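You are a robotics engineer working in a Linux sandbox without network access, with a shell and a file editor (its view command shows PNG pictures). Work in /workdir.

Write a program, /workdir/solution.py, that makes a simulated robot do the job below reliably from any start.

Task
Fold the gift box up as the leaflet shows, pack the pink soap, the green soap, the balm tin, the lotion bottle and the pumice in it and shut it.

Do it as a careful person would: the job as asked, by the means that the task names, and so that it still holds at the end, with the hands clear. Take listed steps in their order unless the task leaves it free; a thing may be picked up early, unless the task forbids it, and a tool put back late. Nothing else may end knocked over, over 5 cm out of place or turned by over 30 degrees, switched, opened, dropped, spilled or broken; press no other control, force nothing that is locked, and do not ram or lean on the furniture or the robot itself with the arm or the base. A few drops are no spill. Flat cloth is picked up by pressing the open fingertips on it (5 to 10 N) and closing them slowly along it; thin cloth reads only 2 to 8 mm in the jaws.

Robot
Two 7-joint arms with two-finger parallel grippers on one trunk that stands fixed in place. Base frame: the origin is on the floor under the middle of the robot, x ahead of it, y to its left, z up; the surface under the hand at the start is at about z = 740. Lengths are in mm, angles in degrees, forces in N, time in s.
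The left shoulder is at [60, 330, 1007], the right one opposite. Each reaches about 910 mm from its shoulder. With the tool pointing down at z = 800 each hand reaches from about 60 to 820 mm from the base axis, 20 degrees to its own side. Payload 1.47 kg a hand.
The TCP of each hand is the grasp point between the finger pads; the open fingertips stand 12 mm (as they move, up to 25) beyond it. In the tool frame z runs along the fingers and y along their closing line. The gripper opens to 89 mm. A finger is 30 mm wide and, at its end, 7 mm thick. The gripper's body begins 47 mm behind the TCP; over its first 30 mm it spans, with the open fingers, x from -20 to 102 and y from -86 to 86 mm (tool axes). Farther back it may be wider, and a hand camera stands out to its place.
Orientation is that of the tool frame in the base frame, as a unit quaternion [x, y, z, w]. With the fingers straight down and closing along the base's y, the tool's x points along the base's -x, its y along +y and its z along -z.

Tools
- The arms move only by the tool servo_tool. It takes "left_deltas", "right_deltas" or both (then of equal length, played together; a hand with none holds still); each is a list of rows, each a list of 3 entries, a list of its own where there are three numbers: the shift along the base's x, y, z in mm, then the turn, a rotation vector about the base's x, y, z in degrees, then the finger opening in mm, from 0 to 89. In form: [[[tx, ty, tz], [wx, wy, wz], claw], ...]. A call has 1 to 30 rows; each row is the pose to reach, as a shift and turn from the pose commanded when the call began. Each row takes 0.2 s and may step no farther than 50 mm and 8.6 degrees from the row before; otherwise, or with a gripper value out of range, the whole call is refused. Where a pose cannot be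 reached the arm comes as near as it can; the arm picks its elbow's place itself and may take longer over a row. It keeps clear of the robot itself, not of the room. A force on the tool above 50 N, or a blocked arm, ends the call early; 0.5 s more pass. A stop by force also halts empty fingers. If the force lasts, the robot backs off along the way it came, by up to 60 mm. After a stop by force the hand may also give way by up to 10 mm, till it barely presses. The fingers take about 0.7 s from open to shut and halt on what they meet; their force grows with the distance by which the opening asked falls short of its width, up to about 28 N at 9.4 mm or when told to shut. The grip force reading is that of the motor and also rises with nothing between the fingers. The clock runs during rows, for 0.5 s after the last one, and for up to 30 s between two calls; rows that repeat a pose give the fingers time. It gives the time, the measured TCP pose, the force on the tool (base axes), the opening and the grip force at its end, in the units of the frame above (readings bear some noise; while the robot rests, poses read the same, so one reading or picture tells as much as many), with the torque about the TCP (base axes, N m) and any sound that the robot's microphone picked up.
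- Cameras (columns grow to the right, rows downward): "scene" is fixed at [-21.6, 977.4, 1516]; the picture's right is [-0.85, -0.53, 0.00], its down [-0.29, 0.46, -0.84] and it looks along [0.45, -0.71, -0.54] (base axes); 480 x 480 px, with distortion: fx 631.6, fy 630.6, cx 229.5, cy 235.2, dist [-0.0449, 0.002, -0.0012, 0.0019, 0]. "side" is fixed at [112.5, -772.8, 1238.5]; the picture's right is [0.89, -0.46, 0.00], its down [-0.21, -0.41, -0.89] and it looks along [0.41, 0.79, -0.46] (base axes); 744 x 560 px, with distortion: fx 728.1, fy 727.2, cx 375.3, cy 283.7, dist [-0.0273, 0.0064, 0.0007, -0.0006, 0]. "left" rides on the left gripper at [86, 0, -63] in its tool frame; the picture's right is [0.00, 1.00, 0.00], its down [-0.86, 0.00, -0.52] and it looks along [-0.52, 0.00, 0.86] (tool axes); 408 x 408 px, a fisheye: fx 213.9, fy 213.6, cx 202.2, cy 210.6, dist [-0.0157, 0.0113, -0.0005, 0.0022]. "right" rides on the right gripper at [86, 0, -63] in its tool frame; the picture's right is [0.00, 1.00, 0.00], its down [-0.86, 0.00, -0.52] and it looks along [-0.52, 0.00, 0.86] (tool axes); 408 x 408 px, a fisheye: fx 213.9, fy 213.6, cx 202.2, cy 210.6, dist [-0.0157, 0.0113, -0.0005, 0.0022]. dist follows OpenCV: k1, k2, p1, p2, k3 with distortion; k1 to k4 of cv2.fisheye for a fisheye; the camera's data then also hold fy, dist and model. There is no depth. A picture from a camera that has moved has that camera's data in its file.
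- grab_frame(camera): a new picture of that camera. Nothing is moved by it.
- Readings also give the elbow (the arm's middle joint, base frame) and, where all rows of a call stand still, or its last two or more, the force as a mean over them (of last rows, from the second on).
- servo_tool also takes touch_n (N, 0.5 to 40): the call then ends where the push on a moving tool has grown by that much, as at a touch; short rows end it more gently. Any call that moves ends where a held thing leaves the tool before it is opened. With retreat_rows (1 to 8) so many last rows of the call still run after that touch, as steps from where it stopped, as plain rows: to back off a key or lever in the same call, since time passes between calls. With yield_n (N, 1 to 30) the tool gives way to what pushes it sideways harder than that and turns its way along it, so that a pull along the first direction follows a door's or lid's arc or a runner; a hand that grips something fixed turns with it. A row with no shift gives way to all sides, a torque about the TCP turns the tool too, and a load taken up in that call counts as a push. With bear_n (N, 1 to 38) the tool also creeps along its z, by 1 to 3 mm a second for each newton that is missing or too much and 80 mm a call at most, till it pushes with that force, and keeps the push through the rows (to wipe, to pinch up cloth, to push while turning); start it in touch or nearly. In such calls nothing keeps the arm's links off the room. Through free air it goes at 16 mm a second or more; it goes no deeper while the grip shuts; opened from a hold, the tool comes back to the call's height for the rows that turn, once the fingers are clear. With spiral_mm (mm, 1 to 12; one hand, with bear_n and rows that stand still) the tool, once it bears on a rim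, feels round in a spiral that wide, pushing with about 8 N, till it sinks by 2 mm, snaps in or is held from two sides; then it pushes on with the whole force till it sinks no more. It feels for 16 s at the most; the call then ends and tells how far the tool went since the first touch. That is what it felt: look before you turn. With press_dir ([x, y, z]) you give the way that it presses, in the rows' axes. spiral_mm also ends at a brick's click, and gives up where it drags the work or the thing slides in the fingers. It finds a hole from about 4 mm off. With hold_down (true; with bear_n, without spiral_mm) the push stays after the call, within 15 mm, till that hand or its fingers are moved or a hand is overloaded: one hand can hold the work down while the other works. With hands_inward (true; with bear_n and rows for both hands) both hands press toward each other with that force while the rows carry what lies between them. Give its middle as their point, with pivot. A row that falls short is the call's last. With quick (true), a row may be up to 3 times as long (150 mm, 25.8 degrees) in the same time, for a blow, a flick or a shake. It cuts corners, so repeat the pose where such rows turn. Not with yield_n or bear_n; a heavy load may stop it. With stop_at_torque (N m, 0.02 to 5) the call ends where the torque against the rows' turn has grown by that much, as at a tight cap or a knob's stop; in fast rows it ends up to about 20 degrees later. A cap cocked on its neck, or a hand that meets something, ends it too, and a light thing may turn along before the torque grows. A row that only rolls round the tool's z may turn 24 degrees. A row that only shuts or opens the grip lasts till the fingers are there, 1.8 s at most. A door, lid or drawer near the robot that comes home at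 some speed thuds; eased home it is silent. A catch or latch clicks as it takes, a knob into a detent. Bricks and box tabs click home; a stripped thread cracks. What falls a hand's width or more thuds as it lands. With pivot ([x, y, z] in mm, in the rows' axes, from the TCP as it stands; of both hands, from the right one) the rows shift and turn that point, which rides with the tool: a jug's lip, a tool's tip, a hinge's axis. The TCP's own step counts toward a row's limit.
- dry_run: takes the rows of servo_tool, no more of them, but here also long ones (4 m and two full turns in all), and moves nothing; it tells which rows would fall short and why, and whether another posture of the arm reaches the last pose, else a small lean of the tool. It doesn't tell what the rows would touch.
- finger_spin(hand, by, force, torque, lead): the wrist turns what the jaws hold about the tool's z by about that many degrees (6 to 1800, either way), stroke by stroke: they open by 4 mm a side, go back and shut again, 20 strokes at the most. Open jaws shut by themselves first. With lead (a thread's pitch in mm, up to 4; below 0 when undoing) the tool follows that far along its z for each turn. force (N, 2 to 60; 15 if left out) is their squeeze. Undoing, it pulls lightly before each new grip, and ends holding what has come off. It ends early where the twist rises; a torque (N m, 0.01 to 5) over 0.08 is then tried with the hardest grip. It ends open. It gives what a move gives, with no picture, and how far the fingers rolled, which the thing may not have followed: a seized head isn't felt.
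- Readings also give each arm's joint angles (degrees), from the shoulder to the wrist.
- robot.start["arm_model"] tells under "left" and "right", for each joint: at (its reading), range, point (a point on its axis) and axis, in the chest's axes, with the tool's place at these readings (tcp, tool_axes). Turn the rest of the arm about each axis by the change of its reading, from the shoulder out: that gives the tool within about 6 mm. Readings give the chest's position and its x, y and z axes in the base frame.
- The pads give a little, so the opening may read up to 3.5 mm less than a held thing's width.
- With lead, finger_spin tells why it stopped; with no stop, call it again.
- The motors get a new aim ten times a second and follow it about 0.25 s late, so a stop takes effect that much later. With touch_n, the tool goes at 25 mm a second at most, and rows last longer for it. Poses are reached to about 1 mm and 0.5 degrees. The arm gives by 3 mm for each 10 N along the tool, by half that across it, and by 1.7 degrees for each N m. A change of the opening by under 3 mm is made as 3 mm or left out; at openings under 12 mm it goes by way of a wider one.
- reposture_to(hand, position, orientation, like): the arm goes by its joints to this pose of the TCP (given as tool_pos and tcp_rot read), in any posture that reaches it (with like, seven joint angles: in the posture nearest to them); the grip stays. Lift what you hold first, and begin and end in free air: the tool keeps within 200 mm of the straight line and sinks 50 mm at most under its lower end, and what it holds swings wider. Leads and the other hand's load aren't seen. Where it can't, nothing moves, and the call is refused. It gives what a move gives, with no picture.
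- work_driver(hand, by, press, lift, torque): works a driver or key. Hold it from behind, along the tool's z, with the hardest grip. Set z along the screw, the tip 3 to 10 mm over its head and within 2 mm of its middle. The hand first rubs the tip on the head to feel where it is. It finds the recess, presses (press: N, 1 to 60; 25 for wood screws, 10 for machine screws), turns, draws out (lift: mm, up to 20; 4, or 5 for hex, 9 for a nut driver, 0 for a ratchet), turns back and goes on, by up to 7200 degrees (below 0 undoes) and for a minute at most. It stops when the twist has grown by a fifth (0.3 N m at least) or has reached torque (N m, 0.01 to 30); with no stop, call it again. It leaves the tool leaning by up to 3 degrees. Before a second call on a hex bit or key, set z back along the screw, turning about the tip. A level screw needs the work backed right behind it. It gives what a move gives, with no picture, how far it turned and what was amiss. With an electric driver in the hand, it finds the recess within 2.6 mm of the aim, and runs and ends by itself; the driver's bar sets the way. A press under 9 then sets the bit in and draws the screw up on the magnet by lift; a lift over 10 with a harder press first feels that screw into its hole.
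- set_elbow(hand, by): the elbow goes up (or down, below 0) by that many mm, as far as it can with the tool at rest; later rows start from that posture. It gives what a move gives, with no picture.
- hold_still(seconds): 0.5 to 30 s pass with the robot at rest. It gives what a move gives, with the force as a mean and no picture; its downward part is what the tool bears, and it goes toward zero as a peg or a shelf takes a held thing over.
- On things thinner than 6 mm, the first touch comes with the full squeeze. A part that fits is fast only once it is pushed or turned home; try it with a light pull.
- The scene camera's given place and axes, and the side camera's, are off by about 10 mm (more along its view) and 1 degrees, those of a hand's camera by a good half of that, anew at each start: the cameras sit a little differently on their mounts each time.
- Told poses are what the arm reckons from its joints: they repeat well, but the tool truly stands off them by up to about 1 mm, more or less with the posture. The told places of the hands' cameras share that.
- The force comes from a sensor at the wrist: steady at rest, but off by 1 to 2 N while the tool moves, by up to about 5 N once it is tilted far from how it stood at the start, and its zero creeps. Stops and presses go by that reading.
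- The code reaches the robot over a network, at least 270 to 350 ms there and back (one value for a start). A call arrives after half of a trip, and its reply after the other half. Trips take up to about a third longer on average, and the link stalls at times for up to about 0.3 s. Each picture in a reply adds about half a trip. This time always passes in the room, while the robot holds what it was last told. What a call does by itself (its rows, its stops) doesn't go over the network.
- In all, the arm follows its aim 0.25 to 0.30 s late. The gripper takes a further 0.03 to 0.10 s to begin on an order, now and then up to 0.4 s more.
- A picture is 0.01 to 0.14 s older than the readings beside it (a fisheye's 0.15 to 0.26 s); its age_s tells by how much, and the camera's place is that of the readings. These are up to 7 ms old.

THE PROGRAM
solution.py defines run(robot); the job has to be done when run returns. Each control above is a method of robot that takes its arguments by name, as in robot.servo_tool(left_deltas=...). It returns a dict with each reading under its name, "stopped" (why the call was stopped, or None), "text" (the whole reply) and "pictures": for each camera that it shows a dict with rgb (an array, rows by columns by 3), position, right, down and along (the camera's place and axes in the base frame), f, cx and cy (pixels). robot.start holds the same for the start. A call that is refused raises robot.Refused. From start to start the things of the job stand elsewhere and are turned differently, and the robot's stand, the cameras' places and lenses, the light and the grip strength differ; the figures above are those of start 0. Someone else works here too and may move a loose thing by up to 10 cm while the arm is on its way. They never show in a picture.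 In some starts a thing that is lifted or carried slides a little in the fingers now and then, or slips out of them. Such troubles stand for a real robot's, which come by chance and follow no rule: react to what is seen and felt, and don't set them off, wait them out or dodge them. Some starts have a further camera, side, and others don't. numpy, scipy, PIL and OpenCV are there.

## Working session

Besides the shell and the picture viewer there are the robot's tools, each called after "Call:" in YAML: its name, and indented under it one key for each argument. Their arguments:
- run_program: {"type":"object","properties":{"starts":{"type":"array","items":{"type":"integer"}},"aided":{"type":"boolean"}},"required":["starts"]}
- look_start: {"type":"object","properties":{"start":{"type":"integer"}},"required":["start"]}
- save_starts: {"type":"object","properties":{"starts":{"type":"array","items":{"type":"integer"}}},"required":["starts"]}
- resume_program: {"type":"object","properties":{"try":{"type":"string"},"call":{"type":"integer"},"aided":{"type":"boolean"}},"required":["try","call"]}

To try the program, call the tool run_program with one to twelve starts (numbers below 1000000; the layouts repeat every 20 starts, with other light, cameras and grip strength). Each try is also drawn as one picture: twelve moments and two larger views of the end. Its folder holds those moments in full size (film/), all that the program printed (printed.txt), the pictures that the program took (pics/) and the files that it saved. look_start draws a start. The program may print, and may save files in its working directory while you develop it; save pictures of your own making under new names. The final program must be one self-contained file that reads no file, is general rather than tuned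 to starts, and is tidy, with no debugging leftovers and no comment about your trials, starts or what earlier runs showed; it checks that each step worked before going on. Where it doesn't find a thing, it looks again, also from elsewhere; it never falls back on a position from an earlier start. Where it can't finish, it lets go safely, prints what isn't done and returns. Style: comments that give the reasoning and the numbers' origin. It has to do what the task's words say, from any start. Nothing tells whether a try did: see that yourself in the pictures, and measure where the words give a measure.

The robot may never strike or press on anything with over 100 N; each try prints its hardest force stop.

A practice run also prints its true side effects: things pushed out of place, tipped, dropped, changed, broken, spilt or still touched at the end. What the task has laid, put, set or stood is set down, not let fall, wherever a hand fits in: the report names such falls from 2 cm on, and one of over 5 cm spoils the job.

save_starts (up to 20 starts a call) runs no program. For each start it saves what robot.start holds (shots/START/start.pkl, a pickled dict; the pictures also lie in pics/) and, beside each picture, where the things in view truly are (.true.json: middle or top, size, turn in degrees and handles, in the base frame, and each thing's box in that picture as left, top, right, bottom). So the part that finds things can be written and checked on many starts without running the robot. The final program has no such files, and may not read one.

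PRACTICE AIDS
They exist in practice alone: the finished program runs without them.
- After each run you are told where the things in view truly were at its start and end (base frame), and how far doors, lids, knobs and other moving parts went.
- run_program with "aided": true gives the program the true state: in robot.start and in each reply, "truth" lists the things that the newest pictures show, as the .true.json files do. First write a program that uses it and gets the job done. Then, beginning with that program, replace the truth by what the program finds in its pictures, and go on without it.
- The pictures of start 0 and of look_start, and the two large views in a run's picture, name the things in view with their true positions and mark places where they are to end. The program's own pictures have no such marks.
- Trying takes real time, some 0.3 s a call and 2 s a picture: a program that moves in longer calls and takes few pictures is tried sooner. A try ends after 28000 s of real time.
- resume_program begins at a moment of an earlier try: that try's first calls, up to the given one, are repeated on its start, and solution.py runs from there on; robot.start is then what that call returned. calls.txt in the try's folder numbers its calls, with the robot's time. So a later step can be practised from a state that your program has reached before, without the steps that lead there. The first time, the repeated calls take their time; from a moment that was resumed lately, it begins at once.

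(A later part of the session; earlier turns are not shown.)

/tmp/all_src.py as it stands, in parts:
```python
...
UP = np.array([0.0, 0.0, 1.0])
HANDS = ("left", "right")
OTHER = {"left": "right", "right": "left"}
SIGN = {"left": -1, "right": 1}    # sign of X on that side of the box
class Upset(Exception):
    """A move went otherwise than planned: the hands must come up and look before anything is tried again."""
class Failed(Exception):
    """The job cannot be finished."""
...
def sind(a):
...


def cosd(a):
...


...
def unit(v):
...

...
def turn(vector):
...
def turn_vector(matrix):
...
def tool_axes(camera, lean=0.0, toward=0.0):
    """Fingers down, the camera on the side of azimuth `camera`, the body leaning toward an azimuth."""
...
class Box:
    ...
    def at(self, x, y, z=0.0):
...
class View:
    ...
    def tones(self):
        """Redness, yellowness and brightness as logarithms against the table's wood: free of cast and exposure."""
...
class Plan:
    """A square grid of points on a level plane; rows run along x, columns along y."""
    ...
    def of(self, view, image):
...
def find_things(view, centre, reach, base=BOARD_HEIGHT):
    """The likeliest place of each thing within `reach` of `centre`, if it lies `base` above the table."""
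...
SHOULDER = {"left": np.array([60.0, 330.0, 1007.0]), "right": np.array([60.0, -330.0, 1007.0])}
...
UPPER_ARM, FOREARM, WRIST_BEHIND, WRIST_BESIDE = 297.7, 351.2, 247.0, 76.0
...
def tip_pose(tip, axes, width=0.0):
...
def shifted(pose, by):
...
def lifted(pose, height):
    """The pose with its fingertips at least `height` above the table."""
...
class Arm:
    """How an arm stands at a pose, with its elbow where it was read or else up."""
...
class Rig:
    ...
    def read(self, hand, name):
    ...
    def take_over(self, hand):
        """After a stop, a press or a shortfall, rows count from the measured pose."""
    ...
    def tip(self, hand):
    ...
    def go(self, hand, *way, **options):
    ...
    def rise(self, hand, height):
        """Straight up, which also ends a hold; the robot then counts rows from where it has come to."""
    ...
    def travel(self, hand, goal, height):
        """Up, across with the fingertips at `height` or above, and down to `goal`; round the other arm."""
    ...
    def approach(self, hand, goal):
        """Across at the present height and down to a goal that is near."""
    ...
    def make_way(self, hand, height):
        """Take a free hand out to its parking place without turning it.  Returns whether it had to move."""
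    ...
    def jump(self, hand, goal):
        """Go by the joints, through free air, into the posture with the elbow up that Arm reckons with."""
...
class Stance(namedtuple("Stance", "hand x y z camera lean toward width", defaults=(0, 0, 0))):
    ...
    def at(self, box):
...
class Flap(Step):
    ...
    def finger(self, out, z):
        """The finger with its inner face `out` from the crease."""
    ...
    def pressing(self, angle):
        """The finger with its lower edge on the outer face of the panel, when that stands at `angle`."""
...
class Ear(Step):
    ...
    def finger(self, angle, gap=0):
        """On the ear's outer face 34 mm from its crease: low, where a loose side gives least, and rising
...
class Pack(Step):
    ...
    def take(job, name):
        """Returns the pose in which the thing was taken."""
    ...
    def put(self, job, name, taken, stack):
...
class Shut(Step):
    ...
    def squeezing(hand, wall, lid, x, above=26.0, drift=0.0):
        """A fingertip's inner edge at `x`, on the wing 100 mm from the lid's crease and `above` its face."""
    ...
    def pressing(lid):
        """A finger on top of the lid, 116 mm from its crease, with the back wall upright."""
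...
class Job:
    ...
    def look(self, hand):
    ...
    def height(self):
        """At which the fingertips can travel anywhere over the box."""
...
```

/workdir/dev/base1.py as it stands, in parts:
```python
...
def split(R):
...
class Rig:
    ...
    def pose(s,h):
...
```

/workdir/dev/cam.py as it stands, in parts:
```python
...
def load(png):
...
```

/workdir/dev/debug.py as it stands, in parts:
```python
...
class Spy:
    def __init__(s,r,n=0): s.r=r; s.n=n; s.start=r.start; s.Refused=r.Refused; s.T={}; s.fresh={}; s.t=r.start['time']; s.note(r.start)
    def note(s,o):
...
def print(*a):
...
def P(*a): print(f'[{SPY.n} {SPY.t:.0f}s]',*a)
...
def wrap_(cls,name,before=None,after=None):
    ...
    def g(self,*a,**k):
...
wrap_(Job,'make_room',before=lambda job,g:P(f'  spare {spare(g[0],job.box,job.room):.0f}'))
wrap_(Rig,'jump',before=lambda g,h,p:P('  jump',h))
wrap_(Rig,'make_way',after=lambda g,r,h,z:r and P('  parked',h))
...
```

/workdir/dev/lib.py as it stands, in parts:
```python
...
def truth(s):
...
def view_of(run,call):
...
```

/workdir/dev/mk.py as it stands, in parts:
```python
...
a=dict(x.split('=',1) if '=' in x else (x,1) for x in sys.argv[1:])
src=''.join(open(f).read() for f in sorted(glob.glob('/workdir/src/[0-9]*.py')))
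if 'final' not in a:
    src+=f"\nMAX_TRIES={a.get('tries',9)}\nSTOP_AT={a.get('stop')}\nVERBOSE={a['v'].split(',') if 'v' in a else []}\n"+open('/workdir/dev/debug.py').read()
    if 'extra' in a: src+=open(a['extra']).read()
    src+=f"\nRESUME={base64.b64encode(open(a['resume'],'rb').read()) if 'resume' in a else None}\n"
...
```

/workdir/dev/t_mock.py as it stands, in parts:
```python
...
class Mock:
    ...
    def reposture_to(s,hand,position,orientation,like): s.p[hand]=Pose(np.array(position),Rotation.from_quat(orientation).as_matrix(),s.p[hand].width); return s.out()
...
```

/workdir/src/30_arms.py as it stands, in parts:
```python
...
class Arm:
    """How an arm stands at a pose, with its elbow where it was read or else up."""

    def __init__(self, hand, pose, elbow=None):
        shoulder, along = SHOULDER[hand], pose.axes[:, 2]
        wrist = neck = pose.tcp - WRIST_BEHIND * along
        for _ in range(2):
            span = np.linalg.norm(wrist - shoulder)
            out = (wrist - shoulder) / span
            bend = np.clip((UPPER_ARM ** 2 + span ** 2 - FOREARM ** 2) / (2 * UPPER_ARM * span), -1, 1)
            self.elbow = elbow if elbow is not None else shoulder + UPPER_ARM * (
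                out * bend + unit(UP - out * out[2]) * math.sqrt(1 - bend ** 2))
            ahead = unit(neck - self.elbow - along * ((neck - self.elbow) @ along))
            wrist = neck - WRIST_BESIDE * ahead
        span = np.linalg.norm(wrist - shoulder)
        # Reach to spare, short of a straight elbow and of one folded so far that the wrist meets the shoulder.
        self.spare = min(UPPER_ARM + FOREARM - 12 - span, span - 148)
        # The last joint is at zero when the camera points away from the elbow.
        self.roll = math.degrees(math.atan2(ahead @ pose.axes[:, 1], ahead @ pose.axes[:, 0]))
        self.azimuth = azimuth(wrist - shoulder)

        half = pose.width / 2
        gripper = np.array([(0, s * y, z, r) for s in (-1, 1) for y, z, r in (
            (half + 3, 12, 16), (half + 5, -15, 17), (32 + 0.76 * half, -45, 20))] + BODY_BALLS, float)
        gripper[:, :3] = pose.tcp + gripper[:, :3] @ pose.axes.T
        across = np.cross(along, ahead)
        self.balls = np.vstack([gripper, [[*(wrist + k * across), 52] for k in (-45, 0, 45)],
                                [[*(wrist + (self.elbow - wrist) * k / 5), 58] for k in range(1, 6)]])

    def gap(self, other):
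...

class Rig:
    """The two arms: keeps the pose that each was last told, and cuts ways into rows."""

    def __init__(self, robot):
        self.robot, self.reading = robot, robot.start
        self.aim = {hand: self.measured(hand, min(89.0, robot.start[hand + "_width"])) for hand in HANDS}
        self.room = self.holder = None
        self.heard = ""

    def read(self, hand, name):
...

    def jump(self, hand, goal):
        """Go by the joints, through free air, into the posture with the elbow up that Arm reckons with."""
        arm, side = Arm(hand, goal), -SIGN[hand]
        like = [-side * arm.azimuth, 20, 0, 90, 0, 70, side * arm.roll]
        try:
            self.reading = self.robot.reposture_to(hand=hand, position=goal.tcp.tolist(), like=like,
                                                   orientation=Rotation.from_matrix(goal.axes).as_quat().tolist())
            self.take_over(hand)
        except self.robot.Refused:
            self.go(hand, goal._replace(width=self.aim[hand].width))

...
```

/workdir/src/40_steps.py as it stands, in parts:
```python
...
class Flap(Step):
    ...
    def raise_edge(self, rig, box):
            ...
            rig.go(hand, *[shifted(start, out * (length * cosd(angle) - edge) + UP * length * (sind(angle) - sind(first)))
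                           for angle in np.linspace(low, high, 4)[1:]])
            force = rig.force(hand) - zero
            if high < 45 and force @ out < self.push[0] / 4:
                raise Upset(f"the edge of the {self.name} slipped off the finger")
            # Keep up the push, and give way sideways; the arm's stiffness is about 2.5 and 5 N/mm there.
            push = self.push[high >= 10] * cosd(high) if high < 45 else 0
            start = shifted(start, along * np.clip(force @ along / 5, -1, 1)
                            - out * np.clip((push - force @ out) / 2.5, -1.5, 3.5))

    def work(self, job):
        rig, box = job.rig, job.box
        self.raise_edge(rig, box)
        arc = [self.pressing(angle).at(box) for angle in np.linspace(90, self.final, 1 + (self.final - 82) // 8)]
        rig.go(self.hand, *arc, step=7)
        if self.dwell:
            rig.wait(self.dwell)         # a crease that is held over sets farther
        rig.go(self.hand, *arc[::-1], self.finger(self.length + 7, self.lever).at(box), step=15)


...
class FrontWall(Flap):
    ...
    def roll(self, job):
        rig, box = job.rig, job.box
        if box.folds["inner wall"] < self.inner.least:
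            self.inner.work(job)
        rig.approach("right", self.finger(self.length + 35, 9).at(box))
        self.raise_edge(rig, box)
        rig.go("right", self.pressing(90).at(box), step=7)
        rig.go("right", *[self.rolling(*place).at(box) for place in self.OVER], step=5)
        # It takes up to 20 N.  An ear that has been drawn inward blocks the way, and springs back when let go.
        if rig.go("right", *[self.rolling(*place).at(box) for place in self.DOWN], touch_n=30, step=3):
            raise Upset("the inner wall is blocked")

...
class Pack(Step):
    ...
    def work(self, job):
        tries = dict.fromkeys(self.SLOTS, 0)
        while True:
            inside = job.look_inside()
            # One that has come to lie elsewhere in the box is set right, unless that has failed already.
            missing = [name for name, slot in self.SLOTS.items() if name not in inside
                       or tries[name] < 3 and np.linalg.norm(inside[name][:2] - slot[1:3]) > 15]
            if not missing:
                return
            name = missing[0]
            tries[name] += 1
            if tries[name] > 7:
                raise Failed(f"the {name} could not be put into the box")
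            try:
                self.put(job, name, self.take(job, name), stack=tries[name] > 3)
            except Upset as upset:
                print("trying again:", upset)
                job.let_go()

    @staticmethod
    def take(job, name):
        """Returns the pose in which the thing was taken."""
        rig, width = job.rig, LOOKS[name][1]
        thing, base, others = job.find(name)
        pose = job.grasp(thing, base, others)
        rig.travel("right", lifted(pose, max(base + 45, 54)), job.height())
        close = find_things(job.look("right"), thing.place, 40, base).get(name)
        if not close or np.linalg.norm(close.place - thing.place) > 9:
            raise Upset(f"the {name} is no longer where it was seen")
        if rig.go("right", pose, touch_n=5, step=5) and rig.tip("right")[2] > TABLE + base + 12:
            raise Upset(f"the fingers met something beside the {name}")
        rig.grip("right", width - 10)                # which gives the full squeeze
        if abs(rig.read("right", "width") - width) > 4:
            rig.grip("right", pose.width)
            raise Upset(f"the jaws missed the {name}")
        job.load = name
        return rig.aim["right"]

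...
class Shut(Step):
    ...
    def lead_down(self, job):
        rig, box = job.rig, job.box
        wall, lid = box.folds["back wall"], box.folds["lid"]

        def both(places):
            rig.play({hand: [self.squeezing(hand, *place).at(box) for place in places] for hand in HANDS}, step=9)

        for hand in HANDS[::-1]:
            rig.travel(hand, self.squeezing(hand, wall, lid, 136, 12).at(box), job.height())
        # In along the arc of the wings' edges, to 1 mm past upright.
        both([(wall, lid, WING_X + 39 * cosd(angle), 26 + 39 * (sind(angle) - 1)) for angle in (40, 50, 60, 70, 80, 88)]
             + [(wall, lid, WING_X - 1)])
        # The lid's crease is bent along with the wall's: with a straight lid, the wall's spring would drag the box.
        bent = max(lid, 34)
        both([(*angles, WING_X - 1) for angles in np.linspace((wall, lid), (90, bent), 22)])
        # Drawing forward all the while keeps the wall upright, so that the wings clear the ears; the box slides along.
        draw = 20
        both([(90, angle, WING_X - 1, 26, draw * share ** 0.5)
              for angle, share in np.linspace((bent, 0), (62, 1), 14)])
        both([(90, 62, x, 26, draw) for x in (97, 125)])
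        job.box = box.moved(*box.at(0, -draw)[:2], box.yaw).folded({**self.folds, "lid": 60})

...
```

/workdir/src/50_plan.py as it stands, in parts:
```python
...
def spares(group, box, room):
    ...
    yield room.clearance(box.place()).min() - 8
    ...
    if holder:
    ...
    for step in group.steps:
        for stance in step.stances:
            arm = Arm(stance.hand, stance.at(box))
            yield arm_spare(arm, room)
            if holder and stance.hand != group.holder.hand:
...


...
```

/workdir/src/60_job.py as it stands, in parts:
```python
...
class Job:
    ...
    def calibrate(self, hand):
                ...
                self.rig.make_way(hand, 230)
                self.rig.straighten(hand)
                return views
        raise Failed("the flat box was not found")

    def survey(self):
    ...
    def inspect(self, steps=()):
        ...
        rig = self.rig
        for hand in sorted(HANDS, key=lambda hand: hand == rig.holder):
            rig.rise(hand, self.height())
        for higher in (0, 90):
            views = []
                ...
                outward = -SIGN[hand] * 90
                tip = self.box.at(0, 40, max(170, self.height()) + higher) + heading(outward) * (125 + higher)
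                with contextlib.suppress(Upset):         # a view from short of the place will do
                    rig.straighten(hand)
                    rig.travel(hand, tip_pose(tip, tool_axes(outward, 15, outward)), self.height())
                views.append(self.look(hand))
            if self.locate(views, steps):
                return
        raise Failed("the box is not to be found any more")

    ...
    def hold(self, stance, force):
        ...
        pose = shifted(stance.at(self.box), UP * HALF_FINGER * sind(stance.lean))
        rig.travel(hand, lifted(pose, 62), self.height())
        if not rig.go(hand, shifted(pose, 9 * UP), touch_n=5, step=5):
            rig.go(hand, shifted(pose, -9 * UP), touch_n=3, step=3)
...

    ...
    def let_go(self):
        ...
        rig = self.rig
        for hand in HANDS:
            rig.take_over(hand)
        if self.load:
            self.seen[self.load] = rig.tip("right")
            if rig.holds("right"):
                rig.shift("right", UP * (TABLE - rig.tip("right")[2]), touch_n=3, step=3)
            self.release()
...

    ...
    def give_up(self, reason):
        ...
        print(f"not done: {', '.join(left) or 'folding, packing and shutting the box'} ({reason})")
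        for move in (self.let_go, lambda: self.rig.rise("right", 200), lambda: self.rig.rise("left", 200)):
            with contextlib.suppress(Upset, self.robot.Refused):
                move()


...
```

```bash
cd /workdir; cat > dev/ed.py <<'E'
def sub(f,a,b):
    s=open(f).read(); assert s.count(a)==1,(f,a[:60],s.count(a)); open(f,'w').write(s.replace(a,b))
def between(f,a,b,new):
    s=open(f).read(); i=s.index(a); j=s.index(b,i) if b else len(s); open(f,'w').write(s[:i]+new+s[j:])
H,G,V,R,A,S,PL,J=['/workdir/src/'+x+'.py' for x in '00_head 10_geom 20_vision 25_room 30_arms 40_steps 50_plan 60_job'.split()]; D='/workdir/dev/debug.py'
E
python3 - <<'E'
exec(open('/workdir/dev/ed.py').read())
sub(A,'''    """How an arm stands at a pose, with its elbow where it was read or else up."""

    def __init__(self, hand, pose, elbow=None):
''','''    """How an arm stands at a pose, with its elbow where it was read, or else up and swung outward by `swing`."""

    def __init__(self, hand, pose, elbow=None, swing=0):
''')
sub(A,'''            self.elbow = elbow if elbow is not None else shoulder + UPPER_ARM * (
                out * bend + unit(UP - out * out[2]) * math.sqrt(1 - bend ** 2))
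''','''            up, aside = unit(UP - out * out[2]), unit(np.array([out[1], -out[0], 0])) * SIGN[hand]
            self.elbow = elbow if elbow is not None else shoulder + UPPER_ARM * (
                out * bend + (up * cosd(swing) + aside * sind(swing)) * math.sqrt(1 - bend ** 2))
''')
sub(A,'''                                [[*(wrist + (self.elbow - wrist) * k / 5), 58] for k in range(1, 6)]])
''','''                                [[*(end + (self.elbow - end) * k / 5), 58]
                                 for end in (wrist, shoulder) for k in range(1, 6)]])
''')
sub(A,'''class Rig:
''','''def joint_angles(model, hand, pose, arm):
    """The angles at which the robot's own model of the arm stands as `arm` does."""
    chest, side = SHOULDER[hand] * UP, -SIGN[hand]

    def errors(angles):
        axes, shift, joints = np.eye(3), chest, []
        for point, axis, change in zip(np.array(model["point"]), np.array(model["axis"]), angles - model["at"]):
            joints.append(axes @ point + shift)
            axes = axes @ turn(unit(axis) * change)
            shift = joints[-1] - axes @ point
        askew = turn_vector(axes @ np.array(model["tool_axes"]).T @ pose.axes.T)
        return np.concatenate([axes @ model["tcp"] + shift - pose.tcp, 5 * askew, 0.1 * (joints[3] - arm.elbow)])

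    guess = [-side * arm.azimuth, 20, 0, 90, 0, 70, np.clip(side * arm.roll, -170, 170)]
    return least_squares(errors, guess, bounds=np.array(model["range"]).T, max_nfev=40).x


class Rig:
''')
between(A,'    def jump(self, hand, goal):',None,'''    def jump(self, hand, goal, swing=0):
        """Go by the joints, through free air, into the posture that Arm reckons with."""
        like = joint_angles(self.robot.start["arm_model"][hand], hand, goal, Arm(hand, goal, swing=swing))
        try:
            self.reading = self.robot.reposture_to(hand=hand, position=goal.tcp.tolist(), like=like.tolist(),
                                                   orientation=Rotation.from_matrix(goal.axes).as_quat().tolist())
            self.take_over(hand)
        except self.robot.Refused:
            self.go(hand, goal._replace(width=self.aim[hand].width))

    def wandered(self, hand, swing=0):
        """The arm picks its elbow's place itself; this is how far that is from the one that Arm reckons with."""
        return np.linalg.norm(self.read(hand, "elbow") - Arm(hand, self.aim[hand], swing=swing).elbow)

    def straighten(self, hand):
        if self.wandered(hand) > 150:                # on so long a way the tool swings wide
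            self.make_way(hand, 230)
        if self.wandered(hand) > 60:
            self.jump(hand, self.aim[hand])

    def elbow_out(self, hand):
        """Swing the elbow away from the other arm, as far as the last joint's travel allows."""
        swing = max((swing for swing in (15, 30) if abs(Arm(hand, self.aim[hand], swing=swing).roll) < 155), default=0)
        if self.wandered(hand, swing) > 40:
            self.jump(hand, self.aim[hand], swing)

    def come_up(self, height):
        """Raise both hands, the holding one last.  One that the other arm hems in waits for it, or edges away."""
        waiting = sorted(HANDS, key=lambda hand: hand == self.holder)
        for attempt in range(6):
            hand = waiting.pop(0)
            try:
                if attempt > 2:
                    self.shift(hand, 30 * unit((self.tip(hand) - self.tip(OTHER[hand])) * [1, 1, 0]) + 5 * UP)
                self.rise(hand, height)
            except Upset:
                waiting.append(hand)
            if not waiting:
                return
        raise Failed("the hands cannot come up")


''')
sub(A,"        self.room = self.holder = None\n","        self.room = self.holder = None\n")
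sub(J,'''        for hand in sorted(HANDS, key=lambda hand: hand == rig.holder):
            rig.rise(hand, self.height())
''','''        rig.come_up(self.height())
''')
sub(J,'''                    rig.straighten(hand)
                    rig.travel(hand, tip_pose(tip, tool_axes(outward, 15, outward)), self.height())
                views.append(self.look(hand))
''','''                    rig.travel(hand, tip_pose(tip, tool_axes(outward, 15, outward)), self.height())
                views.append(self.look(hand))
                with contextlib.suppress(Upset):
                    rig.straighten(hand)
''')
sub(J,"max(170, self.height()) + higher","max(170, self.height() + 10) + higher")
sub(J,'''        rig.travel(hand, lifted(pose, 62), self.height())
        if not rig.go(hand, shifted(pose, 9 * UP)''','''        rig.travel(hand, lifted(pose, self.height() + 10), self.height())
        rig.elbow_out(hand)
        rig.approach(hand, lifted(pose, 62))
        if not rig.go(hand, shifted(pose, 9 * UP)''')
sub(J,'''        for move in (self.let_go, lambda: self.rig.rise("right", 200), lambda: self.rig.rise("left", 200)):
            with contextlib.suppress(Upset, self.robot.Refused):
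''','''        for move in (self.let_go, lambda: self.rig.come_up(200)):
            with contextlib.suppress(Failed, Upset, self.robot.Refused):
''')
sub(S,'''        for hand in HANDS[::-1]:
            rig.travel(hand, self.squeezing(hand, wall, lid, 136, 12).at(box), job.height())
''','''        for hand in HANDS:
            beside = self.squeezing(hand, wall, lid, 136, 12).at(box)
            rig.travel(hand, lifted(beside, job.height() + 10), job.height())
            rig.elbow_out(hand)
            rig.approach(hand, beside)
''')
sub(S,'''        arc = [self.pressing(angle).at(box) for angle in np.linspace(90, self.final, 1 + (self.final - 82) // 8)]
''','''        arc = [self.pressing(angle).at(box) for angle in np.linspace(90, self.final, 1 + (self.final - 82) // 8)]
''')
sub(S,'''                            - out * np.clip((push - force @ out) / 2.5, -1.5, 3.5))
''','''                            - out * np.clip((push - force @ out) / 2.5, -1.5, 3.5))
        # From here the finger slides down onto the panel's face, unless its corner has got on top of the edge.
        if rig.go(hand, self.pressing(90).at(box), touch_n=25, step=5):
            rig.go(hand, self.finger(length + 7, length).at(box), step=10)
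            raise Upset(f"the finger stuck on the edge of the {self.name}")
''')
sub(S,'''        rig.go("right", self.pressing(90).at(box), step=7)
''','')
sub(S,"self.put(job, name, self.take(job, name), stack=tries[name] > 3)","self.put(job, name, self.take(job, name, wary=tries[name] < 3), stack=tries[name] > 3)")
sub(S,"def take(job, name):","def take(job, name, wary):")
sub(S,'''        close = find_things(job.look("right"), thing.place, 40, base).get(name)
        if not close or np.linalg.norm(close.place - thing.place) > 9:
            raise Upset(f"the {name} is no longer where it was seen")
''','''        if wary:                                     # someone may have moved it meanwhile
            close = find_things(job.look("right"), thing.place, 40, base).get(name)
            if not close or np.linalg.norm(close.place - thing.place) > 9:
                raise Upset(f"the {name} is no longer where it was seen")
''')
sub(PL,'''        for stance in step.stances:
            arm = Arm(stance.hand, stance.at(box))
''','''        for stance in step.stances:
            arm = Arm(stance.hand, stance.at(box))
''')
sub(D,"wrap_(Rig,'jump',before=lambda g,h,p:P('  jump',h))","wrap_(Rig,'jump',before=lambda g,h,p,s=0:P('  jump',h,s,f'off {g.wandered(h,s):.0f}'),after=lambda g,r,h,p,s=0:g.wandered(h,s)>25 and P(f'  still off {g.wandered(h,s):.0f}'))")
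sub(D,"s.start=r.start;","s.start={'arm_model':ARM_MODEL,**r.start};")
s=open('/workdir/dev/mk.py').read()
s=s.replace("""    src+=f"\\nMAX_TRIES""","""    import pickle; src+='ARM_MODEL='+repr(pickle.load(open('/workdir/shots/5/start.pkl','rb'))['arm_model'])
    src+=f"\\nMAX_TRIES""")
open('/workdir/dev/mk.py','w').write(s)
E
cat > dev/t_col2.py <<'E'
__name__='x'
exec(open('/workdir/dev/t_th.py').read())
for run,n,files in (('049_start7','pink soap',[419]),('049_start7','pumice',[541]),('049_start7','balm tin',[505]),('049_start4','balm tin',[393]),('048_start0','balm tin',[425]),('048_start2','balm tin',[429]),('048_start1','pumice',[444])):
    for f in files:
        v=view_of(run,f); T=truth(int(run[-1]))[n]; c=np.array(T['centre']); t=Plan(c,60,1,28).of(v,v.tones())
        y=T['yaw']; print(run,n)
        print(np.array([t[int(60+k*cosd(y+90)),int(60+k*sind(y+90))] for k in range(-40,41,5)]).T)
E
python3 dev/t_col2.py
```

```text
049_start7 pink soap
[[-0.17 -0.17 -0.16 -0.15  0.08  0.17  0.18  0.17  0.17  0.15  0.13  0.14 -0.14 -0.18 -0.18 -0.18 -0.17]
 [-0.28 -0.27 -0.26 -0.25 -0.25 -0.26 -0.25 -0.26 -0.28 -0.29 -0.29 -0.32 -0.32 -0.3  -0.29 -0.29 -0.28]
 [-0.61 -0.63 -0.71 -0.96 -0.8  -0.54 -0.66 -0.69 -0.56 -0.52 -0.67 -0.43 -0.8  -0.66 -0.59 -0.53 -0.58]]
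049_start7 pumice
[[-0.16 -0.16 -0.16 -0.16 -0.15 -0.08 -0.09 -0.09 -0.1  -0.09 -0.1  -0.11 -0.13 -0.19 -0.18 -0.18 -0.18]
 [-0.26 -0.26 -0.25 -0.24 -0.23 -0.2  -0.2  -0.19 -0.19 -0.2  -0.21 -0.23 -0.26 -0.28 -0.27 -0.28 -0.27]
 [-0.57 -0.57 -0.61 -0.68 -0.85 -0.55 -0.54 -0.62 -0.6  -0.55 -0.56 -0.51 -0.51 -0.64 -0.55 -0.48 -0.47]]
049_start7 balm tin
[[-0.17 -0.17 -0.16 -0.16 -0.16 -0.18 -0.15 -0.16 -0.2  -0.2  -0.17 -0.18 -0.18 -0.21 -0.2  -0.19 -0.2 ]
 [-0.25 -0.26 -0.25 -0.23 -0.29 -0.31 -0.29 -0.3  -0.34 -0.33 -0.3  -0.31 -0.3  -0.29 -0.3  -0.3  -0.3 ]
 [-0.65 -0.76 -1.08 -0.82  0.07 -0.18 -0.01 -0.07 -0.4  -0.36 -0.14 -0.09  0.06 -0.44 -0.41 -0.4  -0.41]]
049_start4 balm tin
[[ 0.    0.03 -0.12 -0.16 -0.13 -0.15 -0.14 -0.13 -0.14 -0.14 -0.14 -0.14 -0.11 -0.16 -0.16 -0.16 -0.17]
 [ 0.02  0.04 -0.22 -0.28 -0.28 -0.29 -0.28 -0.29 -0.29 -0.29 -0.28 -0.3  -0.26 -0.28 -0.27 -0.28 -0.28]
 [-0.   -0.06 -0.39 -0.43 -0.18 -0.24 -0.12 -0.2  -0.22 -0.17 -0.09 -0.14  0.05 -0.96 -0.99 -0.8  -0.69]]
048_start0 balm tin
[[-0.05 -0.05 -0.16 -0.18 -0.15 -0.16 -0.14 -0.15 -0.16 -0.13 -0.15 -0.15 -0.1  -0.16 -0.13 -0.14 -0.16]
 [-0.11 -0.11 -0.24 -0.27 -0.24 -0.25 -0.23 -0.25 -0.25 -0.22 -0.24 -0.25 -0.21 -0.23 -0.21 -0.23 -0.24]
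 [ 0.07  0.06 -0.31 -0.32  0.07  0.01  0.07  0.01  0.01  0.09  0.02  0.02 -0.14 -0.98 -1.14 -0.91 -0.73]]
048_start2 balm tin
[[-0.17 -0.17 -0.16 -0.17 -0.15 -0.17 -0.17 -0.18 -0.2  -0.2  -0.18 -0.2  -0.19 -0.22 -0.21 -0.22 -0.21]
 [-0.26 -0.27 -0.27 -0.26 -0.28 -0.3  -0.29 -0.3  -0.33 -0.34 -0.31 -0.34 -0.31 -0.32 -0.32 -0.31 -0.32]
 [-0.6  -0.64 -0.84 -0.77  0.12 -0.05 -0.02 -0.2  -0.35 -0.38 -0.2  -0.36 -0.1  -0.55 -0.53 -0.51 -0.51]]
048_start1 pumice
[[-0.22 -0.2  -0.21 -0.22 -0.23 -0.16 -0.14 -0.15 -0.15 -0.14 -0.15 -0.15 -0.15 -0.23 -0.22 -0.24 -0.21]
 [-0.31 -0.31 -0.3  -0.3  -0.31 -0.25 -0.25 -0.24 -0.24 -0.25 -0.25 -0.24 -0.24 -0.32 -0.32 -0.3  -0.31]
 [-0.57 -0.57 -0.56 -0.62 -0.75 -0.27 -0.19 -0.2  -0.21 -0.18 -0.19 -0.17 -0.64 -0.91 -0.79 -0.75 -0.72]]
```

```bash
cd /workdir; wc -l src/*.py; ls dev; ls runs | tail -20
```

```text
   36 src/00_head.py
  146 src/10_geom.py
  221 src/20_vision.py
  123 src/25_room.py
  282 src/30_arms.py
  426 src/40_steps.py
   74 src/50_plan.py
  280 src/60_job.py
 1588 total
arm.py
base0.py
base1.py
cal.pkl
cam.py
clear.py
debug.py
e1.py
e10.py
e11.py
e12.py
e13.py
e14.py
e15.py
e16.py
e17.py
e18.py
e2.py
e3.py
e4.py
e5.py
e6.py
e7.py
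e8.py
e9.py
ed.py
grid.py
lib.py
mk.py
mk.sh
mont.py
prim.py
rooms.pkl
src_bak_0610
src_bak_0750
t.py
t_arm.py
t_cal.py
t_cal2.py
t_cal3.py
t_col.py
t_col2.py
t_gap.py
t_l2.py
t_l3.py
t_lim.py
t_lot.py
t_mock.py
t_opt.py
t_out.py
t_plan.py
t_room.py
t_th.py
t_th2.py
tops.py
x1.py
044_start2
044_start3
045_start0
045_start1
045_start2
045_start3
046_start0
046_start2
047_start0
047_start2
048_start0
048_start1
048_start2
048_start3
049_start4
049_start5
049_start6
049_start7
050_start5
051_start5
```

```bash
cd /workdir; cat src/00_head.py src/10_geom.py src/25_room.py
```

```text
"""Fold the gift box as the leaflet shows, pack the five things in it and shut it.

One hand holds the blank down while a shut fingertip of the other lifts a
panel by its cut edge and folds it past upright, since card springs back by
about half.  The hand cameras calibrate themselves on the flat blank and then
follow the box by fitting a hinged model of it to its yellow outline, which
also tells how far each fold has stayed.

Lengths are in mm, angles in degrees, forces in N.  Box frame: origin on the
table under the middle of the floor, X toward the right side, Y toward the lid.
"""
import contextlib
import math
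from collections import namedtuple
from functools import lru_cache

import cv2
import numpy as np
from scipy.optimize import least_squares
from scipy.spatial.transform import Rotation

TABLE = 740.0                      # height of the table, from the task
UP = np.array([0.0, 0.0, 1.0])
HANDS = ("left", "right")
OTHER = {"left": "right", "right": "left"}
SIGN = {"left": -1, "right": 1}    # sign of X on that side of the box


class Upset(Exception):
    """A move went otherwise than planned: the hands must come up and look before anything is tried again."""


class Failed(Exception):
    """The job cannot be finished."""


# ---------------------------------------------------------------- geometry

def sind(a):
    return math.sin(math.radians(a))


def cosd(a):
    return math.cos(math.radians(a))


def wrap(a):
    return (a + 180) % 360 - 180


def heading(a):
    """Level unit vector at azimuth a."""
    return np.array([cosd(a), sind(a), 0.0])


def unit(v):
    return v / np.linalg.norm(v)


def azimuth(v):
    return math.degrees(math.atan2(v[1], v[0]))


def turn(vector):
    return Rotation.from_rotvec(np.asarray(vector, float), degrees=True).as_matrix()


def turn_vector(matrix):
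    return Rotation.from_matrix(matrix).as_rotvec(degrees=True)


def tool_axes(camera, lean=0.0, toward=0.0):
    """Fingers down, the camera on the side of azimuth `camera`, the body leaning toward an azimuth."""
    return turn(heading(toward + 90) * lean) @ turn(UP * camera) @ np.diag([1.0, -1.0, -1.0])


def split_axes(axes):
    """The reverse of tool_axes: the camera's azimuth, and the lean as a rotation vector."""
    body = -axes[:, 2]
    axis = np.cross(UP, body)
    size = np.linalg.norm(axis)
    lean = axis / size * math.degrees(math.atan2(size, body[2])) if size > 1e-9 else np.zeros(3)
    return azimuth((turn(-lean) @ axes)[:, 0]), lean


def both_ways(half):
    """An outline that is symmetric in X, from its right half."""
    return half + [(-x, y) for x, y in reversed(half)]


# The blank as measured in rectified pictures.  Each panel has its parent, a point of its crease,
# the azimuth in which it points away from that crease, and its outline, all lying flat.
CARD = 2.6
SIDE_X, WALL_Y, EAR_Y, WING_X = 96.5, 74.1, 70.6, 92.0
TOP_Y, INNER_Y, LID_Y, FLAP_Y = -121.8, -129.2, 122.1, 260.2
SIDE_LENGTH, INNER_EDGE, FLAP_LENGTH, WING_LENGTH = 48.0, -176.0, 39.5, 40.0
PANELS = {
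    "floor": (None, (0, 0), 0, both_ways([(SIDE_X, -WALL_Y), (SIDE_X, WALL_Y)])),
    "front wall": ("floor", (0, -WALL_Y), -90, both_ways([(96.5, TOP_Y), (96.5, -WALL_Y)])),
    "wall top": ("front wall", (0, TOP_Y), -90, both_ways([(94, INNER_Y), (94, TOP_Y)])),
    "inner wall": ("wall top", (0, INNER_Y), -90, both_ways(
        [(35, INNER_EDGE), (37, -179), (70, -179), (72, INNER_EDGE), (91.2, INNER_EDGE), (93.8, INNER_Y)])),
    "back wall": ("floor", (0, WALL_Y), 90, both_ways([(96.5, WALL_Y), (96.5, LID_Y)])),
    "lid": ("back wall", (0, LID_Y), 90, both_ways([(WING_X, LID_Y), (WING_X, FLAP_Y)])),
    "flap": ("lid", (0, FLAP_Y), 90, both_ways([(87.3, FLAP_Y), (75.6, FLAP_Y + FLAP_LENGTH)])),
}
for _side, _s in SIGN.items():
    for _name, _parent, (_x, _y), _out, _outline in (
            ("side", "floor", (SIDE_X, 0), 90 - 90 * _s,
             [(SIDE_X, -EAR_Y), (144.5, -EAR_Y), (144.5, EAR_Y), (SIDE_X, EAR_Y)]),
            ("front ear", _side + " side", (120, -EAR_Y), -90,
             [(99, -EAR_Y), (99, -131.5), (133, -131.5), (142.7, -112), (142.7, -EAR_Y)]),
            ("back ear", _side + " side", (120, EAR_Y), 90,
             [(99, EAR_Y), (99, 125.6), (133, 125.6), (142.7, 106), (142.7, EAR_Y)]),
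            ("wing", "lid", (WING_X, 190), 90 - 90 * _s,
             [(WING_X, 127.3), (111, 136.5), (123.5, 154), (132, 174), (132, 238), (WING_X, 253.7)])):
        PANELS[f"{_side} {_name}"] = (_parent, (_s * _x, _y), _out, [(_s * x, y) for x, y in _outline])


def rim_samples(spacing=5.0):
    """Points along all panel rims in the card's middle plane: panel number, place, outward direction."""
    rows = []
    for number, (_, _, _, outline) in enumerate(PANELS.values()):
        corners = np.array(outline, float)
        sense = np.sign(cv2.contourArea(corners.astype(np.float32), True))
        for a, b in zip(corners, np.roll(corners, -1, axis=0)):
            length = np.linalg.norm(b - a)
            out = sense * np.array([b[1] - a[1], a[0] - b[0]]) / length
            count = max(1, round(length / spacing))
            rows += [[number, *(a + (b - a) * i / count), CARD / 2, *out, 0, i > 0] for i in range(count)]
    rows = np.array(rows)
    return rows[:, 0].astype(int), rows[:, 1:4], rows[:, 4:7], rows[:, 7] > 0


RIM_PANEL, RIM_POINT, RIM_OUT, RIM_STRAIGHT = rim_samples()


@lru_cache(maxsize=64)
def panel_frames(angles):
    """For each panel, the rotation and the shift in the box frame that take it from flat to folded."""
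    frames = {None: (np.eye(3), np.zeros(3))}
    for (name, (parent, crease, out, _)), angle in zip(PANELS.items(), angles):
        axes, shift = frames[parent]
        folded = axes @ turn(heading(out - 90) * angle)
        frames[name] = (folded, shift + (axes - folded) @ [*crease, CARD / 2])
    return np.array([frames[name][0] for name in PANELS]), np.array([frames[name][1] for name in PANELS])


class Box:
    """Where the box lies on the table, and the angle of each of its creases."""

    def __init__(self, x, y, yaw, folds=None):
        self.centre, self.yaw = np.array([x, y, TABLE]), yaw
        self.X, self.Y = heading(yaw), heading(yaw + 90)
        self.basis = np.array([self.X, self.Y, UP]).T
        self.folds = {**dict.fromkeys(PANELS, 0.0), **(folds or {})}

    def at(self, x, y, z=0.0):
        return self.centre + self.basis @ [x, y, z]

    def local(self, point):
        return (point - self.centre) @ self.basis

    def toward(self, angle):
        return heading(self.yaw + angle)

    def moved(self, x, y, yaw):
        return Box(x, y, yaw, self.folds)

    def folded(self, folds):
        return Box(*self.centre[:2], self.yaw, {**self.folds, **folds})

    def frames(self):
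        axes, shift = panel_frames(tuple(self.folds.values()))
        return self.basis @ axes, self.centre + shift @ self.basis.T

    def place(self, panel=RIM_PANEL, flat=RIM_POINT):
        """Where points of the flat blank are now; by default all the rim samples."""
        axes, shift = self.frames()
        return np.einsum("nij,nj->ni", axes[panel], flat) + shift[panel]


# ---------------------------------------------------------------- seeing the table and the things

def disc(cells):
    return cv2.getStructuringElement(cv2.MORPH_ELLIPSE, (cells, cells))


class Room:
    """What is around the box: the table's front edge, the low board with the things, the tall leaflet."""

    def __init__(self, views, box):
        self.plan = plan = Plan((480, 100), 620, 3.0)
        x, y = plan.points[:, 0, 0], plan.points[0, :, 1]
        seen = wood = white = 0
        steps = []
        for view in views:
            tones, clear = plan.of(view, view.tones()), plan.of(view, view.clear) > 0.99
            seen = seen + clear
            wood = wood + (clear & woody(tones))
            white = white + (clear & ~woody(tones) & (tones[..., 2] > -0.1))
            # The robot stands square to the table, so its edge is a step of colour all along one row.  The
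            # floor may be wood too; steps are therefore weighed against those that the grain makes.
            step = np.roll(tones, 1, axis=0) - np.roll(tones, -1, axis=0)
            grain = step[clear & woody(tones) & (tones[..., 1] < 0.15) & (x > box.centre[0] - 60)[:, None]]
            grain = grain[np.linalg.norm(grain, axis=1) < 0.2]
            if len(grain) > 500:
                step = np.linalg.norm(step @ np.linalg.cholesky(np.linalg.inv(np.cov(grain.T))), axis=2)
                usable = (plan.of(view, view.inside.astype(np.float32)) > 0.99) & (abs(y - box.centre[1]) < 350)
                usable &= (usable.sum(axis=1) > 100)[:, None]
                steps.append(np.ma.median(np.ma.masked_array(step, ~usable), axis=1))
        steps = np.ma.median(np.ma.array(steps), axis=0).filled(np.inf)
        grain = np.percentile(steps[(x > box.centre[0] - 60) & (x < box.centre[0] + 200)], 90)
        self.edge = x[(x < box.centre[0] - 60) & (steps > 1.7 * grain)].max(initial=150)

        free = ((2 * wood >= seen) & (seen > 0)).astype(np.uint8)
        free[x < self.edge + 10] = 1                      # the blank may hang over the edge
        free = cv2.morphologyEx(free, cv2.MORPH_CLOSE, disc(3))
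        free = cv2.morphologyEx(free, cv2.MORPH_OPEN, disc(9))
        sheet = cv2.morphologyEx((2 * white > seen).astype(np.uint8), cv2.MORPH_CLOSE, disc(5))
        sheet[x < box.centre[0] + 150] = 0
        _, labels, stats, _ = cv2.connectedComponentsWithStats(sheet)
        large = stats[labels, cv2.CC_STAT_AREA] * plan.step ** 2 > 6000     # more than any of the things
        tall = np.maximum.accumulate(sheet * large, axis=0).astype(np.uint8)
        self.low, self.tall = self.distances(free * (1 - tall)), self.distances(1 - tall)

    def distances(self, free):
        """How far each cell is from what is not free; below 0 inside of that."""
        inner, outer = (cv2.distanceTransform(mask, cv2.DIST_L2, 5) for mask in (1 - free, free))
        return np.minimum(outer - inner, 200) * self.plan.step

    def look_up(self, field, points):
        cells = np.round((points[..., :2] - self.plan.points[0, 0, :2]) / self.plan.step).astype(int)
        cells = np.clip(cells, 0, len(field) - 1)
        return field[cells[..., 0], cells[..., 1]]

    def clearance(self, points):
        """From the things on their board, which reach 30 mm up, and the leaflet, which leans back by 28 degrees."""
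        height = points[..., 2] - TABLE
        low = np.hypot(np.maximum(self.look_up(self.low, points), 0), np.maximum(height - 30, 0))
        return np.minimum(low, self.look_up(self.tall, points) * cosd(28) + height * sind(28))


# Each thing's top as it shows in rectified pictures: length, width, the power of the superellipse that it is,
# and its redness and yellowness as in View.tones.  Of the lotion it is the white body, without the dark cap.
LOOKS = {"pink soap": (56, 38, 10, 0.04, -0.26), "green soap": (56, 38, 10, -0.25, -0.09),
         "balm tin": (44, 44, 2, -0.17, -0.28), "lotion bottle": (59, 32, 10, -0.13, -0.23),
         "pumice": (60, 37, 2.8, -0.13, -0.24)}
THING_HEIGHT, BOARD_HEIGHT = 20.0, 9.0
SURE = 0.6          # things in plain view score over 0.7, the leaflet's drawings and the like under 0.55
Thing = namedtuple("Thing", "name score place yaw")


def match_outline(slopes, name, cells, yaws):
    """For each middle (row + column * 1j) and yaw, the share of a thing's outline that lies on inward slopes."""
    length, width, power = LOOKS[name][:3]
    ray = np.exp(2j * np.pi * np.arange(40) / 40)
    points = (length * ray.real + 1j * width * ray.imag) / 2 / (abs(ray.real) ** power + abs(ray.imag) ** power) ** (1 / power)
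    inward = 1j * (np.roll(points, -1) - np.roll(points, 1))
    turns = np.exp(1j * np.radians(yaws))[:, None]
    places = cells[:, None, None] + turns * points
    found = sample(slopes, np.stack([places.imag, places.real], axis=-1))
    weights = turns * inward / abs(inward).sum()
    return (found[..., 0] * weights.real + found[..., 1] * weights.imag).sum(axis=2)


def find_things(view, centre, reach, base=BOARD_HEIGHT):
    """The likeliest place of each thing within `reach` of `centre`, if it lies `base` above the table."""
    plan = Plan(centre, reach + 40, 1.0, base + THING_HEIGHT - 1)
    tones = plan.of(view, view.tones())
    # The tops are at least 0.35 brighter than the board.  Wood and card are given the board's brightness,
    # so that a thing which lies on them stands out as well.
    hidden = plan.of(view, view.inside.astype(np.float32)) < 0.5
    bright = np.where(woody(tones) | hidden, np.float32(-0.6), np.maximum(tones[..., 2], -0.8))
    slopes = np.dstack(np.gradient(cv2.GaussianBlur(bright, None, 1.3)))
    slopes /= np.hypot(np.linalg.norm(slopes, axis=2), 0.05)[..., None]      # faint edges count nearly in full
    raised = cv2.blur(bright, (24, 24)) - cv2.blur(bright, (70, 70))
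    raised[np.linalg.norm(plan.points[..., :2] - centre[:2], axis=2) > reach] = 0
    colours = cv2.blur(tones[..., :2], (24, 24))
    rows, columns = 3 * np.argwhere(raised[::3, ::3] > 0.06).T
    matches = []
    for name in LOOKS:
        # The light shifts a thing's colour by up to 0.07.
        tinge = 4 * np.maximum(np.linalg.norm(colours[rows, columns] - LOOKS[name][3:], axis=1) - 0.07, 0)
        tried = np.argsort(tinge - raised[rows, columns])[:min(1000, (tinge < 0.4).sum())]
        if not len(tried):
            continue
        cells, yaws = rows[tried] + 1j * columns[tried], np.arange(0, 180, 9)
        scores = match_outline(slopes, name, cells, yaws) - tinge[tried, None]
        for _ in range(3):
            i, j = np.unravel_index(scores.argmax(), scores.shape)
            near = cells[i] + (np.arange(-3, 4)[:, None] + 1j * np.arange(-3, 4)).ravel() * 0.7
            turns = yaws[j] + np.arange(-8, 9, 1.6)
            fine = match_outline(slopes, name, near, turns) - tinge[tried[i]]
            k, m = np.unravel_index(fine.argmax(), fine.shape)
            matches.append(Thing(name, fine.max(), plan.points[0, 0] + [near[k].real, near[k].imag, 0], turns[m]))
            scores[abs(cells - cells[i]) < 10] = -1
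    found = {}
    for thing in sorted(matches, key=lambda thing: -thing.score):
        if thing.score > SURE and all(thing.name != other.name and np.linalg.norm(thing.place - other.place) > 22
                                      for other in found.values()):
            found[thing.name] = thing
    return found
```

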